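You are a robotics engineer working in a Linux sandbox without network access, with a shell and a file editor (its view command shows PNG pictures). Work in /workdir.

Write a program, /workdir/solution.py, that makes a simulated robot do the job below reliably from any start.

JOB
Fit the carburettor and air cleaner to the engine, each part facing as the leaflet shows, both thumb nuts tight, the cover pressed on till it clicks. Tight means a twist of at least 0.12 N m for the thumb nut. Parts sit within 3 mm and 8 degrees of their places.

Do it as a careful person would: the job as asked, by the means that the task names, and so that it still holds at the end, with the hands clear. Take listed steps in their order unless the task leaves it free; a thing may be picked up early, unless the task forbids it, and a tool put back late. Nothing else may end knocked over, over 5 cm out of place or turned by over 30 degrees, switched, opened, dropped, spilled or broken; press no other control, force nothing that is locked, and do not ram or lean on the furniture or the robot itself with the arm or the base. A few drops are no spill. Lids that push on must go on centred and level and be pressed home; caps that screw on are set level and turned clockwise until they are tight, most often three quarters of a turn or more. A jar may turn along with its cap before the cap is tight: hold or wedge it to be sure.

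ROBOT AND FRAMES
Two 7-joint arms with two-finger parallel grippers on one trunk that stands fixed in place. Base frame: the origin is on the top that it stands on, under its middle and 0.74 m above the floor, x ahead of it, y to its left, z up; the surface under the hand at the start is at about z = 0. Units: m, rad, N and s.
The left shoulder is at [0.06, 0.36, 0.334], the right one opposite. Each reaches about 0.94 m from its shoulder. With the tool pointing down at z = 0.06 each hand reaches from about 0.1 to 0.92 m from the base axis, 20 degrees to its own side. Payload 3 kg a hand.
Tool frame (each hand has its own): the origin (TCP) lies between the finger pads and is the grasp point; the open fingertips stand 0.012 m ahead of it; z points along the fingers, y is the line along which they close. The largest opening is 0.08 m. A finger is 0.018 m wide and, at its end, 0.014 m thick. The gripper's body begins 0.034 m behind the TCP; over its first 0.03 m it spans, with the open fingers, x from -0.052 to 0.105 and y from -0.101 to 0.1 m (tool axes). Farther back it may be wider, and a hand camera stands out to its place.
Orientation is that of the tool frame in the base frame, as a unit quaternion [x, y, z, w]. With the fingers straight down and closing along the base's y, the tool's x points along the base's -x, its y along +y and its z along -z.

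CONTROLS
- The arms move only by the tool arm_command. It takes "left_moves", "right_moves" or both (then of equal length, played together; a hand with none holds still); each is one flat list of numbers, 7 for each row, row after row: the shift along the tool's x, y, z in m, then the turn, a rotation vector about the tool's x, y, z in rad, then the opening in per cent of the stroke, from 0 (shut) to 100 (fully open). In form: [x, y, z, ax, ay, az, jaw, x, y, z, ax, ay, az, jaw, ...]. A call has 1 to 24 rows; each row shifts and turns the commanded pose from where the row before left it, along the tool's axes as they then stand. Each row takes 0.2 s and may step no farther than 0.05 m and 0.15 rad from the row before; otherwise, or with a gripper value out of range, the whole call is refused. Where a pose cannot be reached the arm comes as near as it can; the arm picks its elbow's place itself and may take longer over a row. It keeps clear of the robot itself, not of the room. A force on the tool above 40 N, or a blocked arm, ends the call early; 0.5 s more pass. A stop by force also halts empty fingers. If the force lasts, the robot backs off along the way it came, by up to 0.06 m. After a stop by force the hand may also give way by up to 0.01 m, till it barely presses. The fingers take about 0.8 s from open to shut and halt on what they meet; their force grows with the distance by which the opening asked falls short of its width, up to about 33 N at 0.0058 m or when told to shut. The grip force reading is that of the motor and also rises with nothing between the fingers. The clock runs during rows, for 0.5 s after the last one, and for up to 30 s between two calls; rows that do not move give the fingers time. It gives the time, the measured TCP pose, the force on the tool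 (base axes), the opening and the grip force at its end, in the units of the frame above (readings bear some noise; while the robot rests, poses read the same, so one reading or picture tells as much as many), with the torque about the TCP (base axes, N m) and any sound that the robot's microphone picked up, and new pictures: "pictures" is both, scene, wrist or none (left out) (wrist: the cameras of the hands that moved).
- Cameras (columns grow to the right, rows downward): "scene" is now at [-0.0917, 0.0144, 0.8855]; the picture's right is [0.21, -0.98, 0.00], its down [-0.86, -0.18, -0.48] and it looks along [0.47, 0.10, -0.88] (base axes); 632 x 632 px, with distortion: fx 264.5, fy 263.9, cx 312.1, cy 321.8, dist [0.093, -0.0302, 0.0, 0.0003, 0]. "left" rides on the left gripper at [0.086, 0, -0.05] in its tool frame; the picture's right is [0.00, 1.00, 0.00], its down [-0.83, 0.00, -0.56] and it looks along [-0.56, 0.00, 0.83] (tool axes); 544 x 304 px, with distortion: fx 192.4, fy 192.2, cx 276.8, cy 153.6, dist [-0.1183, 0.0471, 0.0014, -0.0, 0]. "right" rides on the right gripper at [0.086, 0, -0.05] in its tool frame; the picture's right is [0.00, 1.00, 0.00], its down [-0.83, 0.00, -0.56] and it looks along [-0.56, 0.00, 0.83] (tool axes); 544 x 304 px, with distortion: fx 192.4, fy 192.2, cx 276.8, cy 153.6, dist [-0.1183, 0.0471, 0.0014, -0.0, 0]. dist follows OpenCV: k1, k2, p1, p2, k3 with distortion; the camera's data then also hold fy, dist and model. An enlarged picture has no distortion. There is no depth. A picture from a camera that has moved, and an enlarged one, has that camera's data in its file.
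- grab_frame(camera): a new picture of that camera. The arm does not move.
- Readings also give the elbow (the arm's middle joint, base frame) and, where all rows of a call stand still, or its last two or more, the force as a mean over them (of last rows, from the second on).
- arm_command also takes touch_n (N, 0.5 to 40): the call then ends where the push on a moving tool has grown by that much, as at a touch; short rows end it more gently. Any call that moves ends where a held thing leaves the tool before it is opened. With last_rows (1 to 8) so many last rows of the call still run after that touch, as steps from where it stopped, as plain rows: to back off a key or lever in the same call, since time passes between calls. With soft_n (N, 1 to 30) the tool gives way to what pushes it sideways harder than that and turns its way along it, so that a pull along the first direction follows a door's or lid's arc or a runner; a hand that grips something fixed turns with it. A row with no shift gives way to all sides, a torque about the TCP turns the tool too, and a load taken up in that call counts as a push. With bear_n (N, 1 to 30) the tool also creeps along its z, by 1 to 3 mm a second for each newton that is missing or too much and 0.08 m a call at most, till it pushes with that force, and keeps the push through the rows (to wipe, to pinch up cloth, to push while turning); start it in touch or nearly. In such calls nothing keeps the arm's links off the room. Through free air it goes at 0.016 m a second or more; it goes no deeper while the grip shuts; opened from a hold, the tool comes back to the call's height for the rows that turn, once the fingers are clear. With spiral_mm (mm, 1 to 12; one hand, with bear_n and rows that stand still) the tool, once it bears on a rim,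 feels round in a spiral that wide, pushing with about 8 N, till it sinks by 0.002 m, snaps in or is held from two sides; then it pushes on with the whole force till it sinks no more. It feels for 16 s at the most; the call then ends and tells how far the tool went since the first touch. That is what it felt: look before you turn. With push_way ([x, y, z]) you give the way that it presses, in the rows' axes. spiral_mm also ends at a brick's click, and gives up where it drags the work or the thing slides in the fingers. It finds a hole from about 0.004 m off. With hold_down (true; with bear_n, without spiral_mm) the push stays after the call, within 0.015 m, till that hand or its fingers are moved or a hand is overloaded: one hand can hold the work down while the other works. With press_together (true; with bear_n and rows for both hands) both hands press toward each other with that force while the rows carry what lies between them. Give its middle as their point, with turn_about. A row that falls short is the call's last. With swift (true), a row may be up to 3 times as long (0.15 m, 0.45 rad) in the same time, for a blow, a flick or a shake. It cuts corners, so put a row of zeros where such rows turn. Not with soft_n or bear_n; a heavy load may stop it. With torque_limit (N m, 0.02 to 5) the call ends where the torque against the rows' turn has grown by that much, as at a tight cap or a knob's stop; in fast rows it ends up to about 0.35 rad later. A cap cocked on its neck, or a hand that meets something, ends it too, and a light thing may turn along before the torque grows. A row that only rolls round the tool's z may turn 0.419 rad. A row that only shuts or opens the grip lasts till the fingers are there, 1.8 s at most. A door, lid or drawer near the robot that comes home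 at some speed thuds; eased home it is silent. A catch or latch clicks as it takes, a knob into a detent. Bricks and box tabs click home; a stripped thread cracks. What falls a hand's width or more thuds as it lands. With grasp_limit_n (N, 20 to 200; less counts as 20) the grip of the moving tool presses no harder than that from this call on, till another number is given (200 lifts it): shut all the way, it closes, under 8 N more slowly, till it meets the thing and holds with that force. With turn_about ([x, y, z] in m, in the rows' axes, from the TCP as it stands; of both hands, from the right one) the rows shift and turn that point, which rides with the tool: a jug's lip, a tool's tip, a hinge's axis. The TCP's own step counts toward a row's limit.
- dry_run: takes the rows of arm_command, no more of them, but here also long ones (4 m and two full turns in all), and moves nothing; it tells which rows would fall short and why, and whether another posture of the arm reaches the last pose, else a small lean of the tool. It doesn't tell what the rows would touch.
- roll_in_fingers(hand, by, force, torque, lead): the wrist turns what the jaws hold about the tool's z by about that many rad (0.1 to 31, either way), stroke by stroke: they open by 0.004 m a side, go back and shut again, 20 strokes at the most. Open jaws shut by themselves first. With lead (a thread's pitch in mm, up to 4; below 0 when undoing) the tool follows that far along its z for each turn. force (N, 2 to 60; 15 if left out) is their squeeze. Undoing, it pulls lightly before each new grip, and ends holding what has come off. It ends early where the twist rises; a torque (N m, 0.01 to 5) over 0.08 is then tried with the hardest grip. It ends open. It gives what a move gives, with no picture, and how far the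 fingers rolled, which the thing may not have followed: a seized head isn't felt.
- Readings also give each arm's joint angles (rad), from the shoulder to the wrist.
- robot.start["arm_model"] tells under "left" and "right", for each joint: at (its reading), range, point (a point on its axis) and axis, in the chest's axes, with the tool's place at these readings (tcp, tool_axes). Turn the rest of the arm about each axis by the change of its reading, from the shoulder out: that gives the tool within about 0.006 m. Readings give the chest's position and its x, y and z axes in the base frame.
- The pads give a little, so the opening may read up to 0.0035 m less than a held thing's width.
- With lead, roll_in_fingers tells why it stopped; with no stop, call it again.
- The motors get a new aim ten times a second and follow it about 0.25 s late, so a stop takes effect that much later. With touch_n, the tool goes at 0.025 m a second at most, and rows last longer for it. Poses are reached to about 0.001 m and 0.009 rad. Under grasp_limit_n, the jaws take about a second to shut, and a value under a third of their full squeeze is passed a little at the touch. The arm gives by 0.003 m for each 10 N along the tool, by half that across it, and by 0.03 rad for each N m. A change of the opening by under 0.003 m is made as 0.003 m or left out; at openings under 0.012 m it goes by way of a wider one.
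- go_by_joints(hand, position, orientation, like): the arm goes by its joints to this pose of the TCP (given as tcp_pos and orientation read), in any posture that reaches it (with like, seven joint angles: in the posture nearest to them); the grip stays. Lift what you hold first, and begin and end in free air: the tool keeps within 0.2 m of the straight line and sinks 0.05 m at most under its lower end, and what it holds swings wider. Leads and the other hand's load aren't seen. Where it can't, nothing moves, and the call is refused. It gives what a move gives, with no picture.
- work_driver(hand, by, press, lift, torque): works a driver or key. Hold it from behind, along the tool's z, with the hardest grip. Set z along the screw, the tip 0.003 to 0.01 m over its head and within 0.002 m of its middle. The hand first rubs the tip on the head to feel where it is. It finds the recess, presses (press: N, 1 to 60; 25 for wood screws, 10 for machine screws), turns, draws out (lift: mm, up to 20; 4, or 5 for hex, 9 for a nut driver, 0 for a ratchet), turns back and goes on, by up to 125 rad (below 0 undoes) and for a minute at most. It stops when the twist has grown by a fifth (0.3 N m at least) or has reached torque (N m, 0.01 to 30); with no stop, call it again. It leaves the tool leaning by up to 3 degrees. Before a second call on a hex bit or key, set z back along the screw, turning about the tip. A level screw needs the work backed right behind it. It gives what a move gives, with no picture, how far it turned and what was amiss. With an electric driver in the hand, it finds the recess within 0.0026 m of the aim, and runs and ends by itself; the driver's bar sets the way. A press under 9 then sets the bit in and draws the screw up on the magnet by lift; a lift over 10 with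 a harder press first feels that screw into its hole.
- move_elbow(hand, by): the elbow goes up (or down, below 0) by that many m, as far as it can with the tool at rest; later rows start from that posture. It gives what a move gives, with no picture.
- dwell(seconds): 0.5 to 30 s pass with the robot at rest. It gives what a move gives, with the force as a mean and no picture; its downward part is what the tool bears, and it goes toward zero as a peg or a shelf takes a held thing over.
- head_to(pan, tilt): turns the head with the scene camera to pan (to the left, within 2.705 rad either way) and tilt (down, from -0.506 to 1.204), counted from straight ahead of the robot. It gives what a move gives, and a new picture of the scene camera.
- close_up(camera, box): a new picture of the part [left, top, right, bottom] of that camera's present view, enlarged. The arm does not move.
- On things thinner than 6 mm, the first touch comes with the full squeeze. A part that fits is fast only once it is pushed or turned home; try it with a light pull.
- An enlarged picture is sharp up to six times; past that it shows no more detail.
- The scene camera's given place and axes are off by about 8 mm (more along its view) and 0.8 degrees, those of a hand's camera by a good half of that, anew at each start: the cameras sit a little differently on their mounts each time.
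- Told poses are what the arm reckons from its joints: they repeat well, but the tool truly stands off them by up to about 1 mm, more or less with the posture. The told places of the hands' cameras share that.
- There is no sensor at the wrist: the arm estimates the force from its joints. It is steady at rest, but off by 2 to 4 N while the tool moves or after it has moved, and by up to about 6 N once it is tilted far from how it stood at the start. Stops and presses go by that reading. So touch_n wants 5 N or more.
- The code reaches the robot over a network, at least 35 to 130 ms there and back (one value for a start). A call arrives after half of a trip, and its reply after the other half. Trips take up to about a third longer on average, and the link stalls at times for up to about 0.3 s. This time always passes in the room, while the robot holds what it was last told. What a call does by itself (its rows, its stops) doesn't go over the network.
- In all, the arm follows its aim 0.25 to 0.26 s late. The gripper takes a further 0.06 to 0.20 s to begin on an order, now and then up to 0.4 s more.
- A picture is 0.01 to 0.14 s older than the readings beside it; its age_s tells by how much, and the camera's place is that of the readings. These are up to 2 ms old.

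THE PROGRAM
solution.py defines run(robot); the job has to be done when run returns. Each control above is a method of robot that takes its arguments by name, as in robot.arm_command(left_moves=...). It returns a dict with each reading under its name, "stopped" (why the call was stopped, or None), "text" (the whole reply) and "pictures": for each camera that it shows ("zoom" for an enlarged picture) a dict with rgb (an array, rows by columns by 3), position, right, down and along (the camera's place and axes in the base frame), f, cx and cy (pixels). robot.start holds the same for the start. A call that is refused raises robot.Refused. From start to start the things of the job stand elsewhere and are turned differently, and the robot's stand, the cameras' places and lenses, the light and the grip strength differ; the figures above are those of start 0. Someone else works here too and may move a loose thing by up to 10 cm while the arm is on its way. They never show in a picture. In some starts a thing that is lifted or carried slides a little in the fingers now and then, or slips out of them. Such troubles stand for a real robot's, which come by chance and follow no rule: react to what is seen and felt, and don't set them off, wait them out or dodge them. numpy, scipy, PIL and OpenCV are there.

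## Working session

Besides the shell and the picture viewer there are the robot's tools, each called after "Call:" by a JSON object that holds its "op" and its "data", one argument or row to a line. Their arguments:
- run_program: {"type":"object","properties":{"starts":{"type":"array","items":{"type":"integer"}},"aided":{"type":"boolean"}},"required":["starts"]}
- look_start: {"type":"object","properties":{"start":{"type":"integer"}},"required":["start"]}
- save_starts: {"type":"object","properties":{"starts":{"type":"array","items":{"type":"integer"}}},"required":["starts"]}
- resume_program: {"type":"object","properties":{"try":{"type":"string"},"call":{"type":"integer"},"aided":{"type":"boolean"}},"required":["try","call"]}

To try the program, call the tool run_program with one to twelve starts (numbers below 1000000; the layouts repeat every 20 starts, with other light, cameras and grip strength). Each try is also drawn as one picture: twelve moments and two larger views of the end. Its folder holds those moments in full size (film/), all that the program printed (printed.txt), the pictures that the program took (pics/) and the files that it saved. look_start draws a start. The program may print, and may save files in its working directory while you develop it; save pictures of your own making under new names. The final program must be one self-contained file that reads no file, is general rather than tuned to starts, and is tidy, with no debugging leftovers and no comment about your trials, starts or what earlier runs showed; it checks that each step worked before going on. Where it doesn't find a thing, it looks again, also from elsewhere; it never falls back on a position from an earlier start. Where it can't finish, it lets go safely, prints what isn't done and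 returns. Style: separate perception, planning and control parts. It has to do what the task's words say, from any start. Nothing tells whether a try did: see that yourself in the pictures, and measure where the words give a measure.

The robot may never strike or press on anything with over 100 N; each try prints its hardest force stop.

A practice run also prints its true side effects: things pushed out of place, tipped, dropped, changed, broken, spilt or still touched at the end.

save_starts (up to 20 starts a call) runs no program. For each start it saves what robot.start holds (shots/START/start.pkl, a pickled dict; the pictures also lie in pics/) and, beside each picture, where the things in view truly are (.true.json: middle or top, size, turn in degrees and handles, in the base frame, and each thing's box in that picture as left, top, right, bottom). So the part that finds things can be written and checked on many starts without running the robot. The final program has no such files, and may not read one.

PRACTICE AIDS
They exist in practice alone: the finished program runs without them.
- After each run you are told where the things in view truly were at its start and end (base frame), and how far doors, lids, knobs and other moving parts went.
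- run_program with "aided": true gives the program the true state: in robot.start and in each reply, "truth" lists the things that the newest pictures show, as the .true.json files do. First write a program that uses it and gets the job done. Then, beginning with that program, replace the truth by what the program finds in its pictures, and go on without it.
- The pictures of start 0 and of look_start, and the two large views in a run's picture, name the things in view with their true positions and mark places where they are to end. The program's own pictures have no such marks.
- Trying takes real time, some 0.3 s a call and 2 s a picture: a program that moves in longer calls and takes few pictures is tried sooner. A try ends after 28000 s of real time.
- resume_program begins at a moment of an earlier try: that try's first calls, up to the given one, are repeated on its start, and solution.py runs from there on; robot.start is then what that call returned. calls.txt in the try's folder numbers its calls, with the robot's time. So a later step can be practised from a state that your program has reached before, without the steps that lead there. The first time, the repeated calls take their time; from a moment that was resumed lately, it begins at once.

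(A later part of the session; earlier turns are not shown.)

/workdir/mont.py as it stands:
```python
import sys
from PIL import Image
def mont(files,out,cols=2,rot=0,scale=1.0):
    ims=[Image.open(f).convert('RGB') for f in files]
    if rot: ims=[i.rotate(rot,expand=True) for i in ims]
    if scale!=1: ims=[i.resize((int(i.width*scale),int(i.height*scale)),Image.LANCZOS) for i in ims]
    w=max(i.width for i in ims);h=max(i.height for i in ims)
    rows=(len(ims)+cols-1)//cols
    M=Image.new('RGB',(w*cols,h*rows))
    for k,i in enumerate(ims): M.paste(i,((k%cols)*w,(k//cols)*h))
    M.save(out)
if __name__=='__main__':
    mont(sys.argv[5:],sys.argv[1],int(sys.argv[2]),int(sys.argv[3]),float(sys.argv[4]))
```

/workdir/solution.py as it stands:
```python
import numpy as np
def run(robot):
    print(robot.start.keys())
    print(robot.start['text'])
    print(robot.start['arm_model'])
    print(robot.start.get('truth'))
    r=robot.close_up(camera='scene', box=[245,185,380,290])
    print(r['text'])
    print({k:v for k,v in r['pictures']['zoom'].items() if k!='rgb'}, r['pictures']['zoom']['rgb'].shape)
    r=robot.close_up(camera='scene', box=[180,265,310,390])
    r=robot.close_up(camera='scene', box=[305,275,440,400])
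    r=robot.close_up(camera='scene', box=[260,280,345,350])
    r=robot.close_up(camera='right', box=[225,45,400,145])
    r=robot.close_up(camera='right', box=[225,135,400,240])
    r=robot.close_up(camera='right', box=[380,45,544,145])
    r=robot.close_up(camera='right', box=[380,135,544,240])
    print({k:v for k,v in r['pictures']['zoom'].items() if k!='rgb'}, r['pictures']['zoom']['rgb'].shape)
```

View /workdir/pics/a.png

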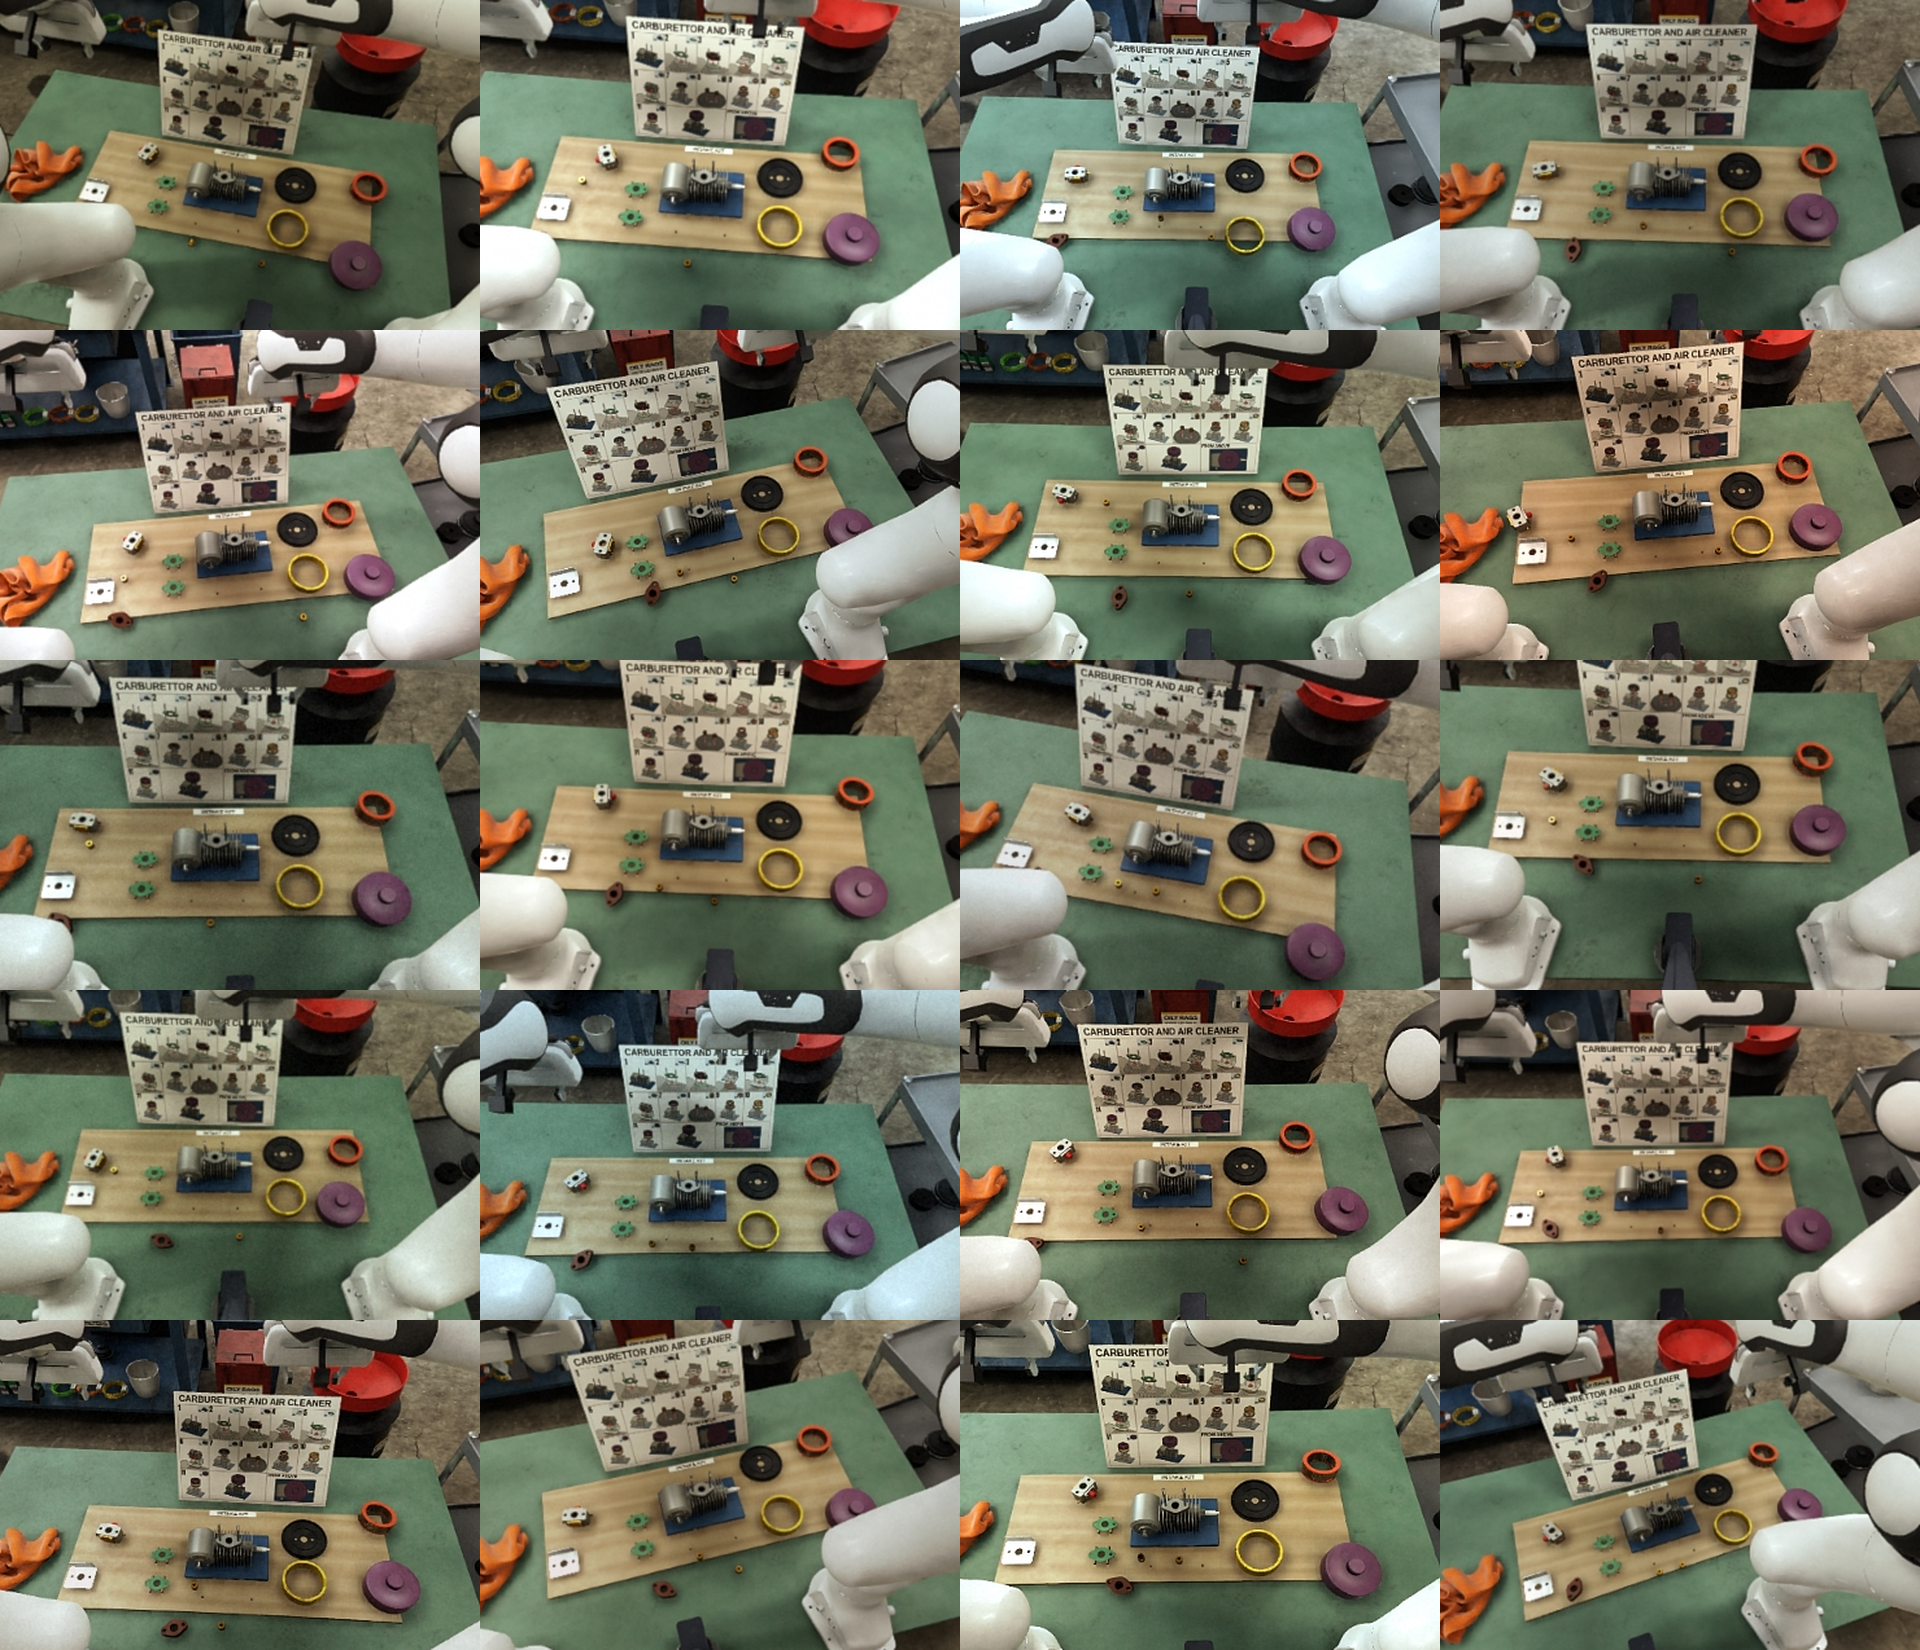

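```bash
mkdir -p /workdir/dev; cd /workdir; cat > dev/lib0.py <<'EOF'
import numpy as np, cv2, pickle
from scipy.spatial.transform import Rotation as Rot

def down(yaw=0.0, pitch=0.0, roll=0.0):
    R0=np.diag([-1.,1,-1])
    return Rot.from_euler('z',yaw).as_matrix()@R0@Rot.from_euler('y',pitch).as_matrix()@Rot.from_euler('x',roll).as_matrix()

class Arm:
    def __init__(s,robot,side):
        s.robot=robot; s.side=side; s.jaw=100; s.read(robot.start); s.jaw=min(100,s.width/0.08*100)
    def read(s,r):
        s.last=r
        if s.side+'_tcp_pos' not in r: return
        s.p=np.array(r[s.side+'_tcp_pos']); s.R=Rot.from_quat(r[s.side+'_orientation']).as_matrix()
        s.width=r[s.side+'_gripper_width']; s.F=np.array(r[s.side+'_force']); s.T=np.array(r[s.side+'_ft_torque']); s.q=np.array(r[s.side+'_joint angles'])
    def rows(s,p,R,jaw,step=0.045,tstep=0.14):
        w=Rot.from_matrix(s.R.T@R).as_rotvec(); d=np.asarray(p)-s.p
        n=max(1,int(np.ceil(max(np.linalg.norm(d)/step,np.linalg.norm(w)/tstep))))
        out=[]
        for k in range(n):
            Rk=s.R@Rot.from_rotvec(w*k/n).as_matrix()
            out.append([*(Rk.T@d/n),*(w/n),jaw])
        return out
    def send(s,rows,**o):
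        for k in range(0,len(rows),24):
            r=s.robot.arm_command(**{s.side+'_moves':[float(v) for row in rows[k:k+24] for v in row]},**o)
            s.read(r)
            if r['stopped']: print('STOP',r['stopped']); break
        return r
    def move(s,p=None,R=None,jaw=None,step=0.045,hold=0,**o):
        if p is None: p=s.p
        if R is None: R=s.R
        if jaw is not None: s.jaw=jaw
        r=s.send(s.rows(p,R,s.jaw,step)+[[0]*6+[s.jaw]]*hold,**o)
        e=s.p-np.asarray(p); a=Rot.from_matrix(R@s.R.T).as_rotvec()
        print(s.side,'t',r['time_s'],'at',s.p,'err mm',np.round(e*1000,1),'deg',np.round(np.degrees(a),2),'F',s.F,'T',s.T,'w',s.width,'q',np.round(s.q,2))
        return r
CAMP=np.array([0.086,0,-0.05])
def view_pose(target,yaw,dist,ang,pitch=0.0):
    "camera sees target at distance dist, ang rad from tool z towards the fingers"
    R=down(yaw,pitch); d=np.array([-np.sin(ang),0,np.cos(ang)])
    return np.asarray(target)-R@(CAMP+dist*d),R
SHOTS=[]
def zoom(arm,target,size,tag=''):
    A=np.array([[0,1,0],[-0.826,0,-0.5635],[-0.5635,0,0.826]])
    c=A@(arm.R.T@(np.asarray(target)-arm.p)-CAMP); x=c[:2]/c[2]; r2=x@x
    x=x*(1-0.1183*r2+0.0471*r2*r2); u=x*192.4+[276.8,153.6]
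    h=max(size/c[2]*192.4,51)/2; w=h*544/304
    u[0]=np.clip(u[0],w,544-w);u[1]=np.clip(u[1],h,304-h)
    r=arm.robot.close_up(camera=arm.side,box=[int(u[0]-w),int(u[1]-h),int(u[0]+w),int(u[1]+h)])
    z=dict(r['pictures']['zoom']); z.update(tag=tag,p=arm.p.copy(),R=arm.R.copy(),side=arm.side,width=arm.width,q=arm.q.copy(),truth=r.get('truth'))
    SHOTS.append(z); pickle.dump(SHOTS,open('shots.pkl','wb'))
    return z
def truth(robot,name):
    return [t for t in robot.start['truth'] if t['name']==name]
EOF
cat > dev/e1.py <<'EOF'
def run(robot):
    import os; print(os.getcwd())
    L=Arm(robot,'left'); Rr=Arm(robot,'right')
    Rr.move([0.45,-0.35,0.35],down())
    tg={'engine':([0.375,0.035,0.12],0.11,0.22),'gasket':([0.37,0.225,0.02],0.06,0.16),'baffle':([0.299,0.415,0.03],0.08,0.16),
        'carb':([0.455,0.32,0.027],0.08,0.17),'nut':([0.382,0.365,0.019],0.03,0.13)}
    for n,(t,sz,dist) in tg.items():
        for yaw,ang in [(0,0.25),(0,0.7),(1.3,0.6),(-1.3,0.6)]:
            p,R=view_pose(t,yaw,dist,ang)
            L.move([L.p[0],L.p[1],max(L.p[2],p[2])])
            L.move([p[0],p[1],L.p[2]],R); r=L.move(p,R,pictures='wrist' if ang==0.7 else 'none')
            zoom(L,t,sz,n)
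    print(r['text'])
EOF
cat dev/lib0.py dev/e1.py > solution.py
```

```text
(no output)
```

Call:
{"op": "run_program", "data": {
  "starts": [1],
  "aided": true
}}

```text
start 1: the program ran to its end; ended at 84 s after 81 calls; force stops 0; side effects: none; picture: runs/003_start1/film.png
truly, at the start (base frame, m): intake gasket middle [0.29, 0.225, 0.02], turned -90.0 degrees; baffle plate middle [0.299, 0.415, 0.031], turned -90.0 degrees; intake gasket middle [0.37, 0.225, 0.02], turned -90.0 degrees; new carburettor middle [0.455, 0.32, 0.027], turned -156.0 degrees; filter base middle [0.437, -0.145, 0.017], turned -90.0 degrees; pleated element middle [0.516, -0.302, 0.026], turned -96.0 degrees; pre-filter sleeve middle [0.288, -0.14, 0.025], turned -90.0 degrees; thumb nut middle [0.382, 0.365, 0.019], turned 5.0 degrees; thumb nut middle [0.185, 0.073, 0.009], turned 144.0 degrees; filter cover middle [0.271, -0.307, 0.038], turned -143.0 degrees; intake leaflet middle [0.645, 0.05, 0.133], turned -90.0 degrees; short engine middle [0.375, 0.055, 0.09], turned -90.0 degrees; intake kit board middle [0.375, 0.05, 0.01], turned -90.0 degrees; towel middle [0.338, 0.604, 0.022], its own corners [[0.307, 0.686, 0.003], [0.23, 0.609, 0.008], [0.449, 0.548, 0.003], [0.395, 0.674, 0.021]], 25% lying open
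truly, at the end (base frame, m): intake gasket middle [0.29, 0.225, 0.02], turned -90.0 degrees; insulator block middle [0.211, 0.436, 0.014], turned -43.0 degrees; baffle plate middle [0.299, 0.415, 0.031], turned -90.0 degrees; intake gasket middle [0.37, 0.225, 0.02], turned -90.0 degrees; new carburettor middle [0.455, 0.32, 0.027], turned -156.0 degrees; filter base middle [0.437, -0.145, 0.017], turned -90.0 degrees; pleated element middle [0.516, -0.302, 0.026], turned -96.0 degrees; pre-filter sleeve middle [0.288, -0.14, 0.025], turned -90.0 degrees; thumb nut middle [0.382, 0.365, 0.019], turned 5.0 degrees; filter cover middle [0.271, -0.307, 0.038], turned -143.0 degrees; towel middle [0.338, 0.604, 0.022], its own corners [[0.307, 0.686, 0.003], [0.23, 0.609, 0.008], [0.449, 0.548, 0.003], [0.395, 0.674, 0.021]], 25% lying open; short engine middle [0.375, 0.055, 0.09], turned -90.0 degrees; intake kit board middle [0.375, 0.05, 0.01], turned -90.0 degrees; intake leaflet middle [0.645, 0.05, 0.133], turned -90.0 degrees
-0.5  0.6  1.4] T [0.02 0.16 0.1 ] w 0.0799 q [-1.44 -1.25  1.69  2.66  1.52  1.24 -0.93]
left t 72.0 at [0.4355 0.3648 0.0946] err mm [0.1 0.  0.4] deg [-0.    0.11  0.  ] F [-0.5  0.6  1.6] T [0.01 0.16 0.1 ] w 0.0799 q [-1.44 -1.25  1.69  2.66  1.52  1.24 -0.93]
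left t 73.0 at [0.3842 0.3652 0.0947] err mm [-0.1  0.2  0.1] deg [-0.11  0.    0.  ] F [0.2 0.3 1.7] T [0.02 0.2  0.06] w 0.0799 q [-1.28 -1.25  1.66  2.82  1.55  1.23 -0.95]
left t 73.8 at [0.3838 0.3649 0.0682] err mm [-0.5 -0.1 -0.2] deg [ 0.34 -0.11  0.  ] F [0.2 0.7 1.3] T [-0.08  0.27  0.1 ] w 0.0799 q [-1.34 -1.23  1.76  2.8   1.64  1.2  -0.98]
left t 74.8 at [0.3842 0.3647 0.0768] err mm [ 0.4 -0.2  0.5] deg [0. 0. 0.] F [-0.9  0.6  0.5] T [-0.21  0.29 -0.03] w 0.0799 q [-1.32 -1.24  1.73  2.81  1.61  1.22 -0.97]
left t 77.3 at [0.3852 0.3773 0.0766] err mm [-0.2  0.2 -0.2] deg [ 0.02  0.16 -0.24] F [ 0.7 -0.3  0.9] T [0.   0.16 0.05] w 0.0799 q [-1.36 -1.22  1.74  2.81  1.61  1.18  0.3 ]
left t 78.2 at [0.3852 0.3772 0.0766] err mm [-0.2  0.1  0.3] deg [0.02 0.16 0.01] F [ 0.8 -0.3  1. ] T [0.   0.17 0.06] w 0.0799 q [-1.36 -1.22  1.74  2.81  1.61  1.18  0.3 ]
left t 79.1 at [0.3852 0.3772 0.0766] err mm [0. 0. 0.] deg [0. 0. 0.] F [ 0.8 -0.3  1. ] T [0.   0.17 0.05] w 0.0799 q [-1.36 -1.22  1.74  2.81  1.61  1.18  0.3 ]
left t 83.5 at [0.3858 0.3527 0.0764] err mm [ 0.4 -0.2 -0.2] deg [-0.09  0.07  0.56] F [-0.3  1.8  0.6] T [-0.12  0.22  0.03] w 0.0799 q [-1.28 -1.26  1.74  2.8   1.62  1.23 -2.24]
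left t 84.3 at [0.385  0.3526 0.0764] err mm [-0.4 -0.3  0.1] deg [-0.09 -0.5  -0.17] F [0.  1.9 1. ] T [-0.18  0.25  0.03] w 0.0799 q [-1.28 -1.26  1.74  2.8   1.61  1.23 -2.22]
time_s: 84.3
left_tcp_pos: [0.385, 0.3526, 0.0764]
left_orientation: [0.604, 0.797, -0.002, -0.004]
left_force: [0.0, 1.9, 1.0]
left_ft_torque: [-0.18, 0.25, 0.03]
left_gripper_width: 0.0799
left_grip_force: 0.1
left_joint angles: [-1.283, -1.262, 1.735, 2.801, 1.611, 1.229, -2.22]
left_elbow: [0.051, 0.044, 0.418]
right_tcp_pos: [0.4497, -0.3502, 0.3494]
right_orientation: [0.0, 1.0, 0.0, 0.0]
right_force: [-0.1, -1.2, -0.3]
right_ft_torque: [0.13, -0.05, -0.1]
right_gripper_width: 0.0799
right_grip_force: 0.0
right_joint angles: [0.229, -0.51, -0.185, 2.524, -0.099, 1.122, 0.11]
right_elbow: [-0.0181, -0.394, 0.6489]
left joints allow a turn about the tool's z of: [1.396, -4.189]
chest position: [0.0001, -0.0001, 0.3338]
chest axes: [[1.0, 0.0, 0.0], [0.0, 1.0, 0.0], [0.0, 0.0, 1.0]]
head pan, tilt: [0.065, 1.1]
```

```bash
cd /workdir; R=runs/003_start1; ls $R $R/pics | head -80 | tr '\n' ' '; head -30 $R/printed.txt | cut -c1-200; Z=$(ls $R/pics/*zoom.png); python3 mont.py pics/a.png 3 0 1.15 $(echo "$Z" | head -12); python3 mont.py pics/b.png 3 0 1.15 $(echo "$Z" | tail -8)
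```

```text
runs/003_start1: calls.txt film film.png pics printed.txt shots.pkl solution.py  runs/003_start1/pics: 000_left.json 000_left.png 000_right.json 000_right.png 000_scene.json 000_scene.png 006_zoom.json 006_zoom.png 009_left.json 009_left.png 010_zoom.json 010_zoom.png 015_zoom.json 015_zoom.png 020_zoom.json 020_zoom.png 025_zoom.json 025_zoom.png 028_left.json 028_left.png 029_zoom.json 029_zoom.png 034_zoom.json 034_zoom.png 039_zoom.json 039_zoom.png 044_zoom.json 044_zoom.png 047_left.json 047_left.png 048_zoom.json 048_zoom.png 053_zoom.json 053_zoom.png 057_zoom.json 057_zoom.png 062_zoom.json 062_zoom.png 065_left.json 065_left.png 066_zoom.json 066_zoom.png 071_zoom.json 071_zoom.png 076_zoom.json 076_zoom.png 081_zoom.json 081_zoom.png 084_left.json 084_left.png 085_zoom.json 085_zoom.png 090_zoom.json 090_zoom.png 095_zoom.json 095_zoom.png /workdir/runs/003_start1
right t 2.2 at [ 0.4493 -0.3508  0.3497] err mm [-0.7 -0.8 -0.3] deg [-0.23  0.11  0.  ] F [-0.4 -1.6  0.1] T [ 0.19  0.1  -0.14] w 0.0799 q [ 0.23 -0.51 -0.19  2.53 -0.1   1.12  0.11]
left t 3.0 at [0.4199 0.3942 0.4023] err mm [ 0.  -0.1 -0.1] deg [0. 0. 0.] F [0.  0.5 0.7] T [0.04 0.09 0.06] w 0.0799 q [-0.05 -0.63 -0.04  2.48 -0.02  1.29 -0.07]
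left t 5.4 at [0.4057 0.0347 0.4023] err mm [-0.9 -0.3  0. ] deg [-0.11  0.    0.11] F [0.5 0.9 1.2] T [-0.07  0.17  0.05] w 0.0799 q [ 0.18 -0.3   0.52  2.17  0.16  1.24  0.62]
left t 6.6 at [0.4067 0.0347 0.2831] err mm [ 0.1 -0.3 -0.1] deg [-0.11 -0.11  0.11] F [-0.4  0.2  1.8] T [-0.02  0.12  0.08] w 0.0799 q [ 0.18 -0.18  0.56  2.38  0.12  0.92  0.66]
left t 7.5 at [0.4068 0.0349 0.2835] err mm [0.1 0.2 0.4] deg [0.11 0.11 0.  ] F [-0.4  0.2  1.2] T [-0.01  0.13  0.09] w 0.0799 q [ 0.18 -0.18  0.56  2.38  0.12  0.92  0.66]
left t 8.5 at [0.3191 0.0352 0.2832] err mm [-0.2  0.2 -0.3] deg [0.11 0.23 0.  ] F [-0.5  0.4 -0.6] T [-0.1   0.16  0.14] w 0.0799 q [ 0.3  -0.41  0.59  2.56  0.27  0.94  0.68]
left t 9.3 at [0.3187 0.0344 0.2383] err mm [-0.6 -0.6  0. ] deg [-0.11 -0.11  0.11] F [-0.1  0.5  1.9] T [-0.03  0.11  0.08] w 0.0799 q [ 0.28 -0.31  0.63  2.61  0.26  0.8   0.71]
left t 10.2 at [0.319  0.0346 0.2515] err mm [ 0.3  0.2 -0.1] deg [ 0.11  0.11 -0.11] F [-0.3  1.1  0.6] T [-0.02  0.08  0.02] w 0.0799 q [ 0.29 -0.34  0.61  2.6   0.26  0.84  0.7 ]
left t 12.8 at [ 0.3653 -0.0011  0.2518] err mm [0.5 0.7 0.3] deg [ 0.21 -0.27 -0.56] F [-0.6  1.1  0.1] T [0.01 0.15 0.06] w 0.0799 q [ 0.02 -0.17  0.84  2.42  0.18  0.84  2.04]
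left t 13.6 at [ 0.3647 -0.0022  0.2514] err mm [-0.1 -0.4 -0.2] deg [-0.27 -0.21  0.17] F [-0.2  0.8  1.6] T [0.14 0.02 0.18] w 0.0799 q [ 0.02 -0.16  0.85  2.42  0.16  0.85  2.05]
left t 14.6 at [ 0.3649 -0.0021  0.2514] err mm [ 0.2  0.1 -0.2] deg [-0.    0.   -0.16] F [-0.2  1.1  1.9] T [0.09 0.03 0.19] w 0.0799 q [ 0.02 -0.16  0.85  2.42  0.17  0.85  2.05]
left t 19.0 at [0.3646 0.072  0.2514] err mm [-0.2  0.2  0. ] deg [0.12 0.34 0.56] F [0.5 2.  0.8] T [-0.05  0.11  0.34] w 0.0799 q [ 0.38 -0.3   0.38  2.6   0.15  0.82 -0.66]
left t 19.8 at [0.3648 0.072  0.2513] err mm [ 0.   0.2 -0.3] deg [ 0.18 -0.14 -0.17] F [0.  1.2 1.8] T [-0.04  0.02  0.37] w 0.0799 q [ 0.38 -0.29  0.38  2.59  0.15  0.83 -0.66]
left t 20.7 at [0.3648 0.072  0.2514] err mm [0.  0.  0.1] deg [0. 0. 0.] F [0.  1.2 1.9] T [-0.04  0.02  0.36] w 0.0799 q [ 0.38 -0.29  0.38  2.59  0.15  0.83 -0.66]
left t 23.3 at [0.4167 0.2246 0.2518] err mm [ 0.3 -0.4  0.4] deg [ 0.    0.11 -0.34] F [0.5 0.  0.7] T [0.07 0.1  0.31] w 0.0799 q [ 0.   -0.42  0.38  2.7   0.2   0.84  0.21]
left t 24.5 at [0.4155 0.2253 0.1256] err mm [-0.9  0.3  0.6] deg [-0.23 -0.11  0.34] F [-0.5  0.5  2. ] T [0.03 0.2  0.17] w 0.0799 q [-0.06 -0.06  0.44  2.79  0.06  0.4   0.32]
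left t 25.4 at [0.4154 0.2249 0.1257] err mm [-0.1 -0.4  0.1] deg [0.11 0.11 0.  ] F [-0.1  0.6  2. ] T [0.03 0.23 0.2 ] w 0.0799 q [-0.06 -0.06  0.44  2.79  0.06  0.4   0.32]
left t 26.4 at [0.3532 0.2256 0.1255] err mm [ 0.3  0.6 -0.2] deg [ 0.    0.11 -0.23] F [0.9 0.2 1.9] T [0.11 0.26 0.14] w 0.0799 q [ 0.05 -0.22  0.45  2.96  0.25  0.38  0.26]
left t 27.3 at [0.3532 0.2251 0.0925] err mm [0.3 0.1 0.1] deg [-0.23 -0.34  0.23] F [-0.8  0.6  1.4] T [-0.02  0.08  0.13] w 0.0799 q [-0.03 -0.06  0.49  2.96  0.11  0.25  0.36]
left t 28.2 at [0.353  0.2251 0.1024] err mm [-0.2  0.   0.3] deg [-0.    0.   -0.11] F [0.7 0.3 0.9] T [-0.03  0.33 -0.09] w 0.0799 q [ 0.   -0.11  0.48  2.96  0.18  0.29  0.31]
left t 30.9 at [0.3684 0.2206 0.1022] err mm [-0.4 -0.2 -0.2] deg [ 0.09  0.07 -0.08] F [0.2 0.8 0.4] T [-0.15  0.16  0.04] w 0.0799 q [-0.16 -0.07  0.63  2.92  0.16  0.29  1.61]
left t 31.7 at [0.3697 0.2208 0.1022] err mm [ 0.9 -0.   0.1] deg [0.09 0.07 0.08] F [0.  0.6 1.7] T [-0.18  0.15  0.05] w 0.0799 q [-0.16 -0.07  0.63  2.91  0.16  0.29  1.61]
left t 32.6 at [0.3696 0.2207 0.1022] err mm [-0.1 -0.1  0. ] deg [0.   0.   0.09] F [0.  0.6 1.6] T [-0.17  0.15  0.05] w 0.0799 q [-0.16 -0.07  0.63  2.91  0.16  0.29  1.61]
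left t 37.0 at [0.3686 0.2287 0.1015] err mm [-0.2 -0.5 -0.7] deg [-0.05 -0.25 -0.08] F [0.9 0.  0.7] T [-0.15  0.12  0.23] w 0.0799 q [ 0.08 -0.07  0.34  2.92  0.08  0.29 -0.96]
left t 37.8 at [0.3687 0.2296 0.1026] err mm [-0.1  0.4  0.5] deg [-0.04  0.32 -0.17] F [ 0.6 -0.5  0. ] T [-0.05  0.14  0.24] w 0.0799 q [ 0.08 -0.08  0.34  2.93  0.08  0.28 -0.95]
left t 38.7 at [0.3681 0.2291 0.1348] err mm [-0.6 -0.5 -0.2] deg [0. 0. 0.] F [0.7 1.  0.3] T [-0.14  0.29 -0.02] w 0.0799 q [ 0.07 -0.22  0.39  2.93  0.19  0.42 -1.03]
left t 41.3 at [0.3465 0.4156 0.1351] err mm [1.1 0.6 0.3] deg [0.23 0.   0.11] F [0.9 0.6 1.3] T [-0.05  0.1   0.21] w 0.0799 q [-0.78 -0.42  0.78  3.03  0.64  0.51 -0.62]
left t 42.1 at [0.3456 0.4154 0.135 ] err mm [ 0.2  0.4 -0. ] deg [-0.46 -0.11  0.34] F [0.8 0.3 1.1] T [0.05 0.13 0.15] w 0.0799 q [-0.78 -0.42  0.79  3.03  0.64  0.5  -0.61]
left t 43.1 at [0.3457 0.4153 0.135 ] err mm [ 0.1 -0.1  0. ] deg [0. 0. 0.] F [0.8 0.3 1.1] T [0.06 0.13 0.15] w 0.0799 q [-0.78 -0.42  0.79  3.03  0.64  0.5  -0.61]
```

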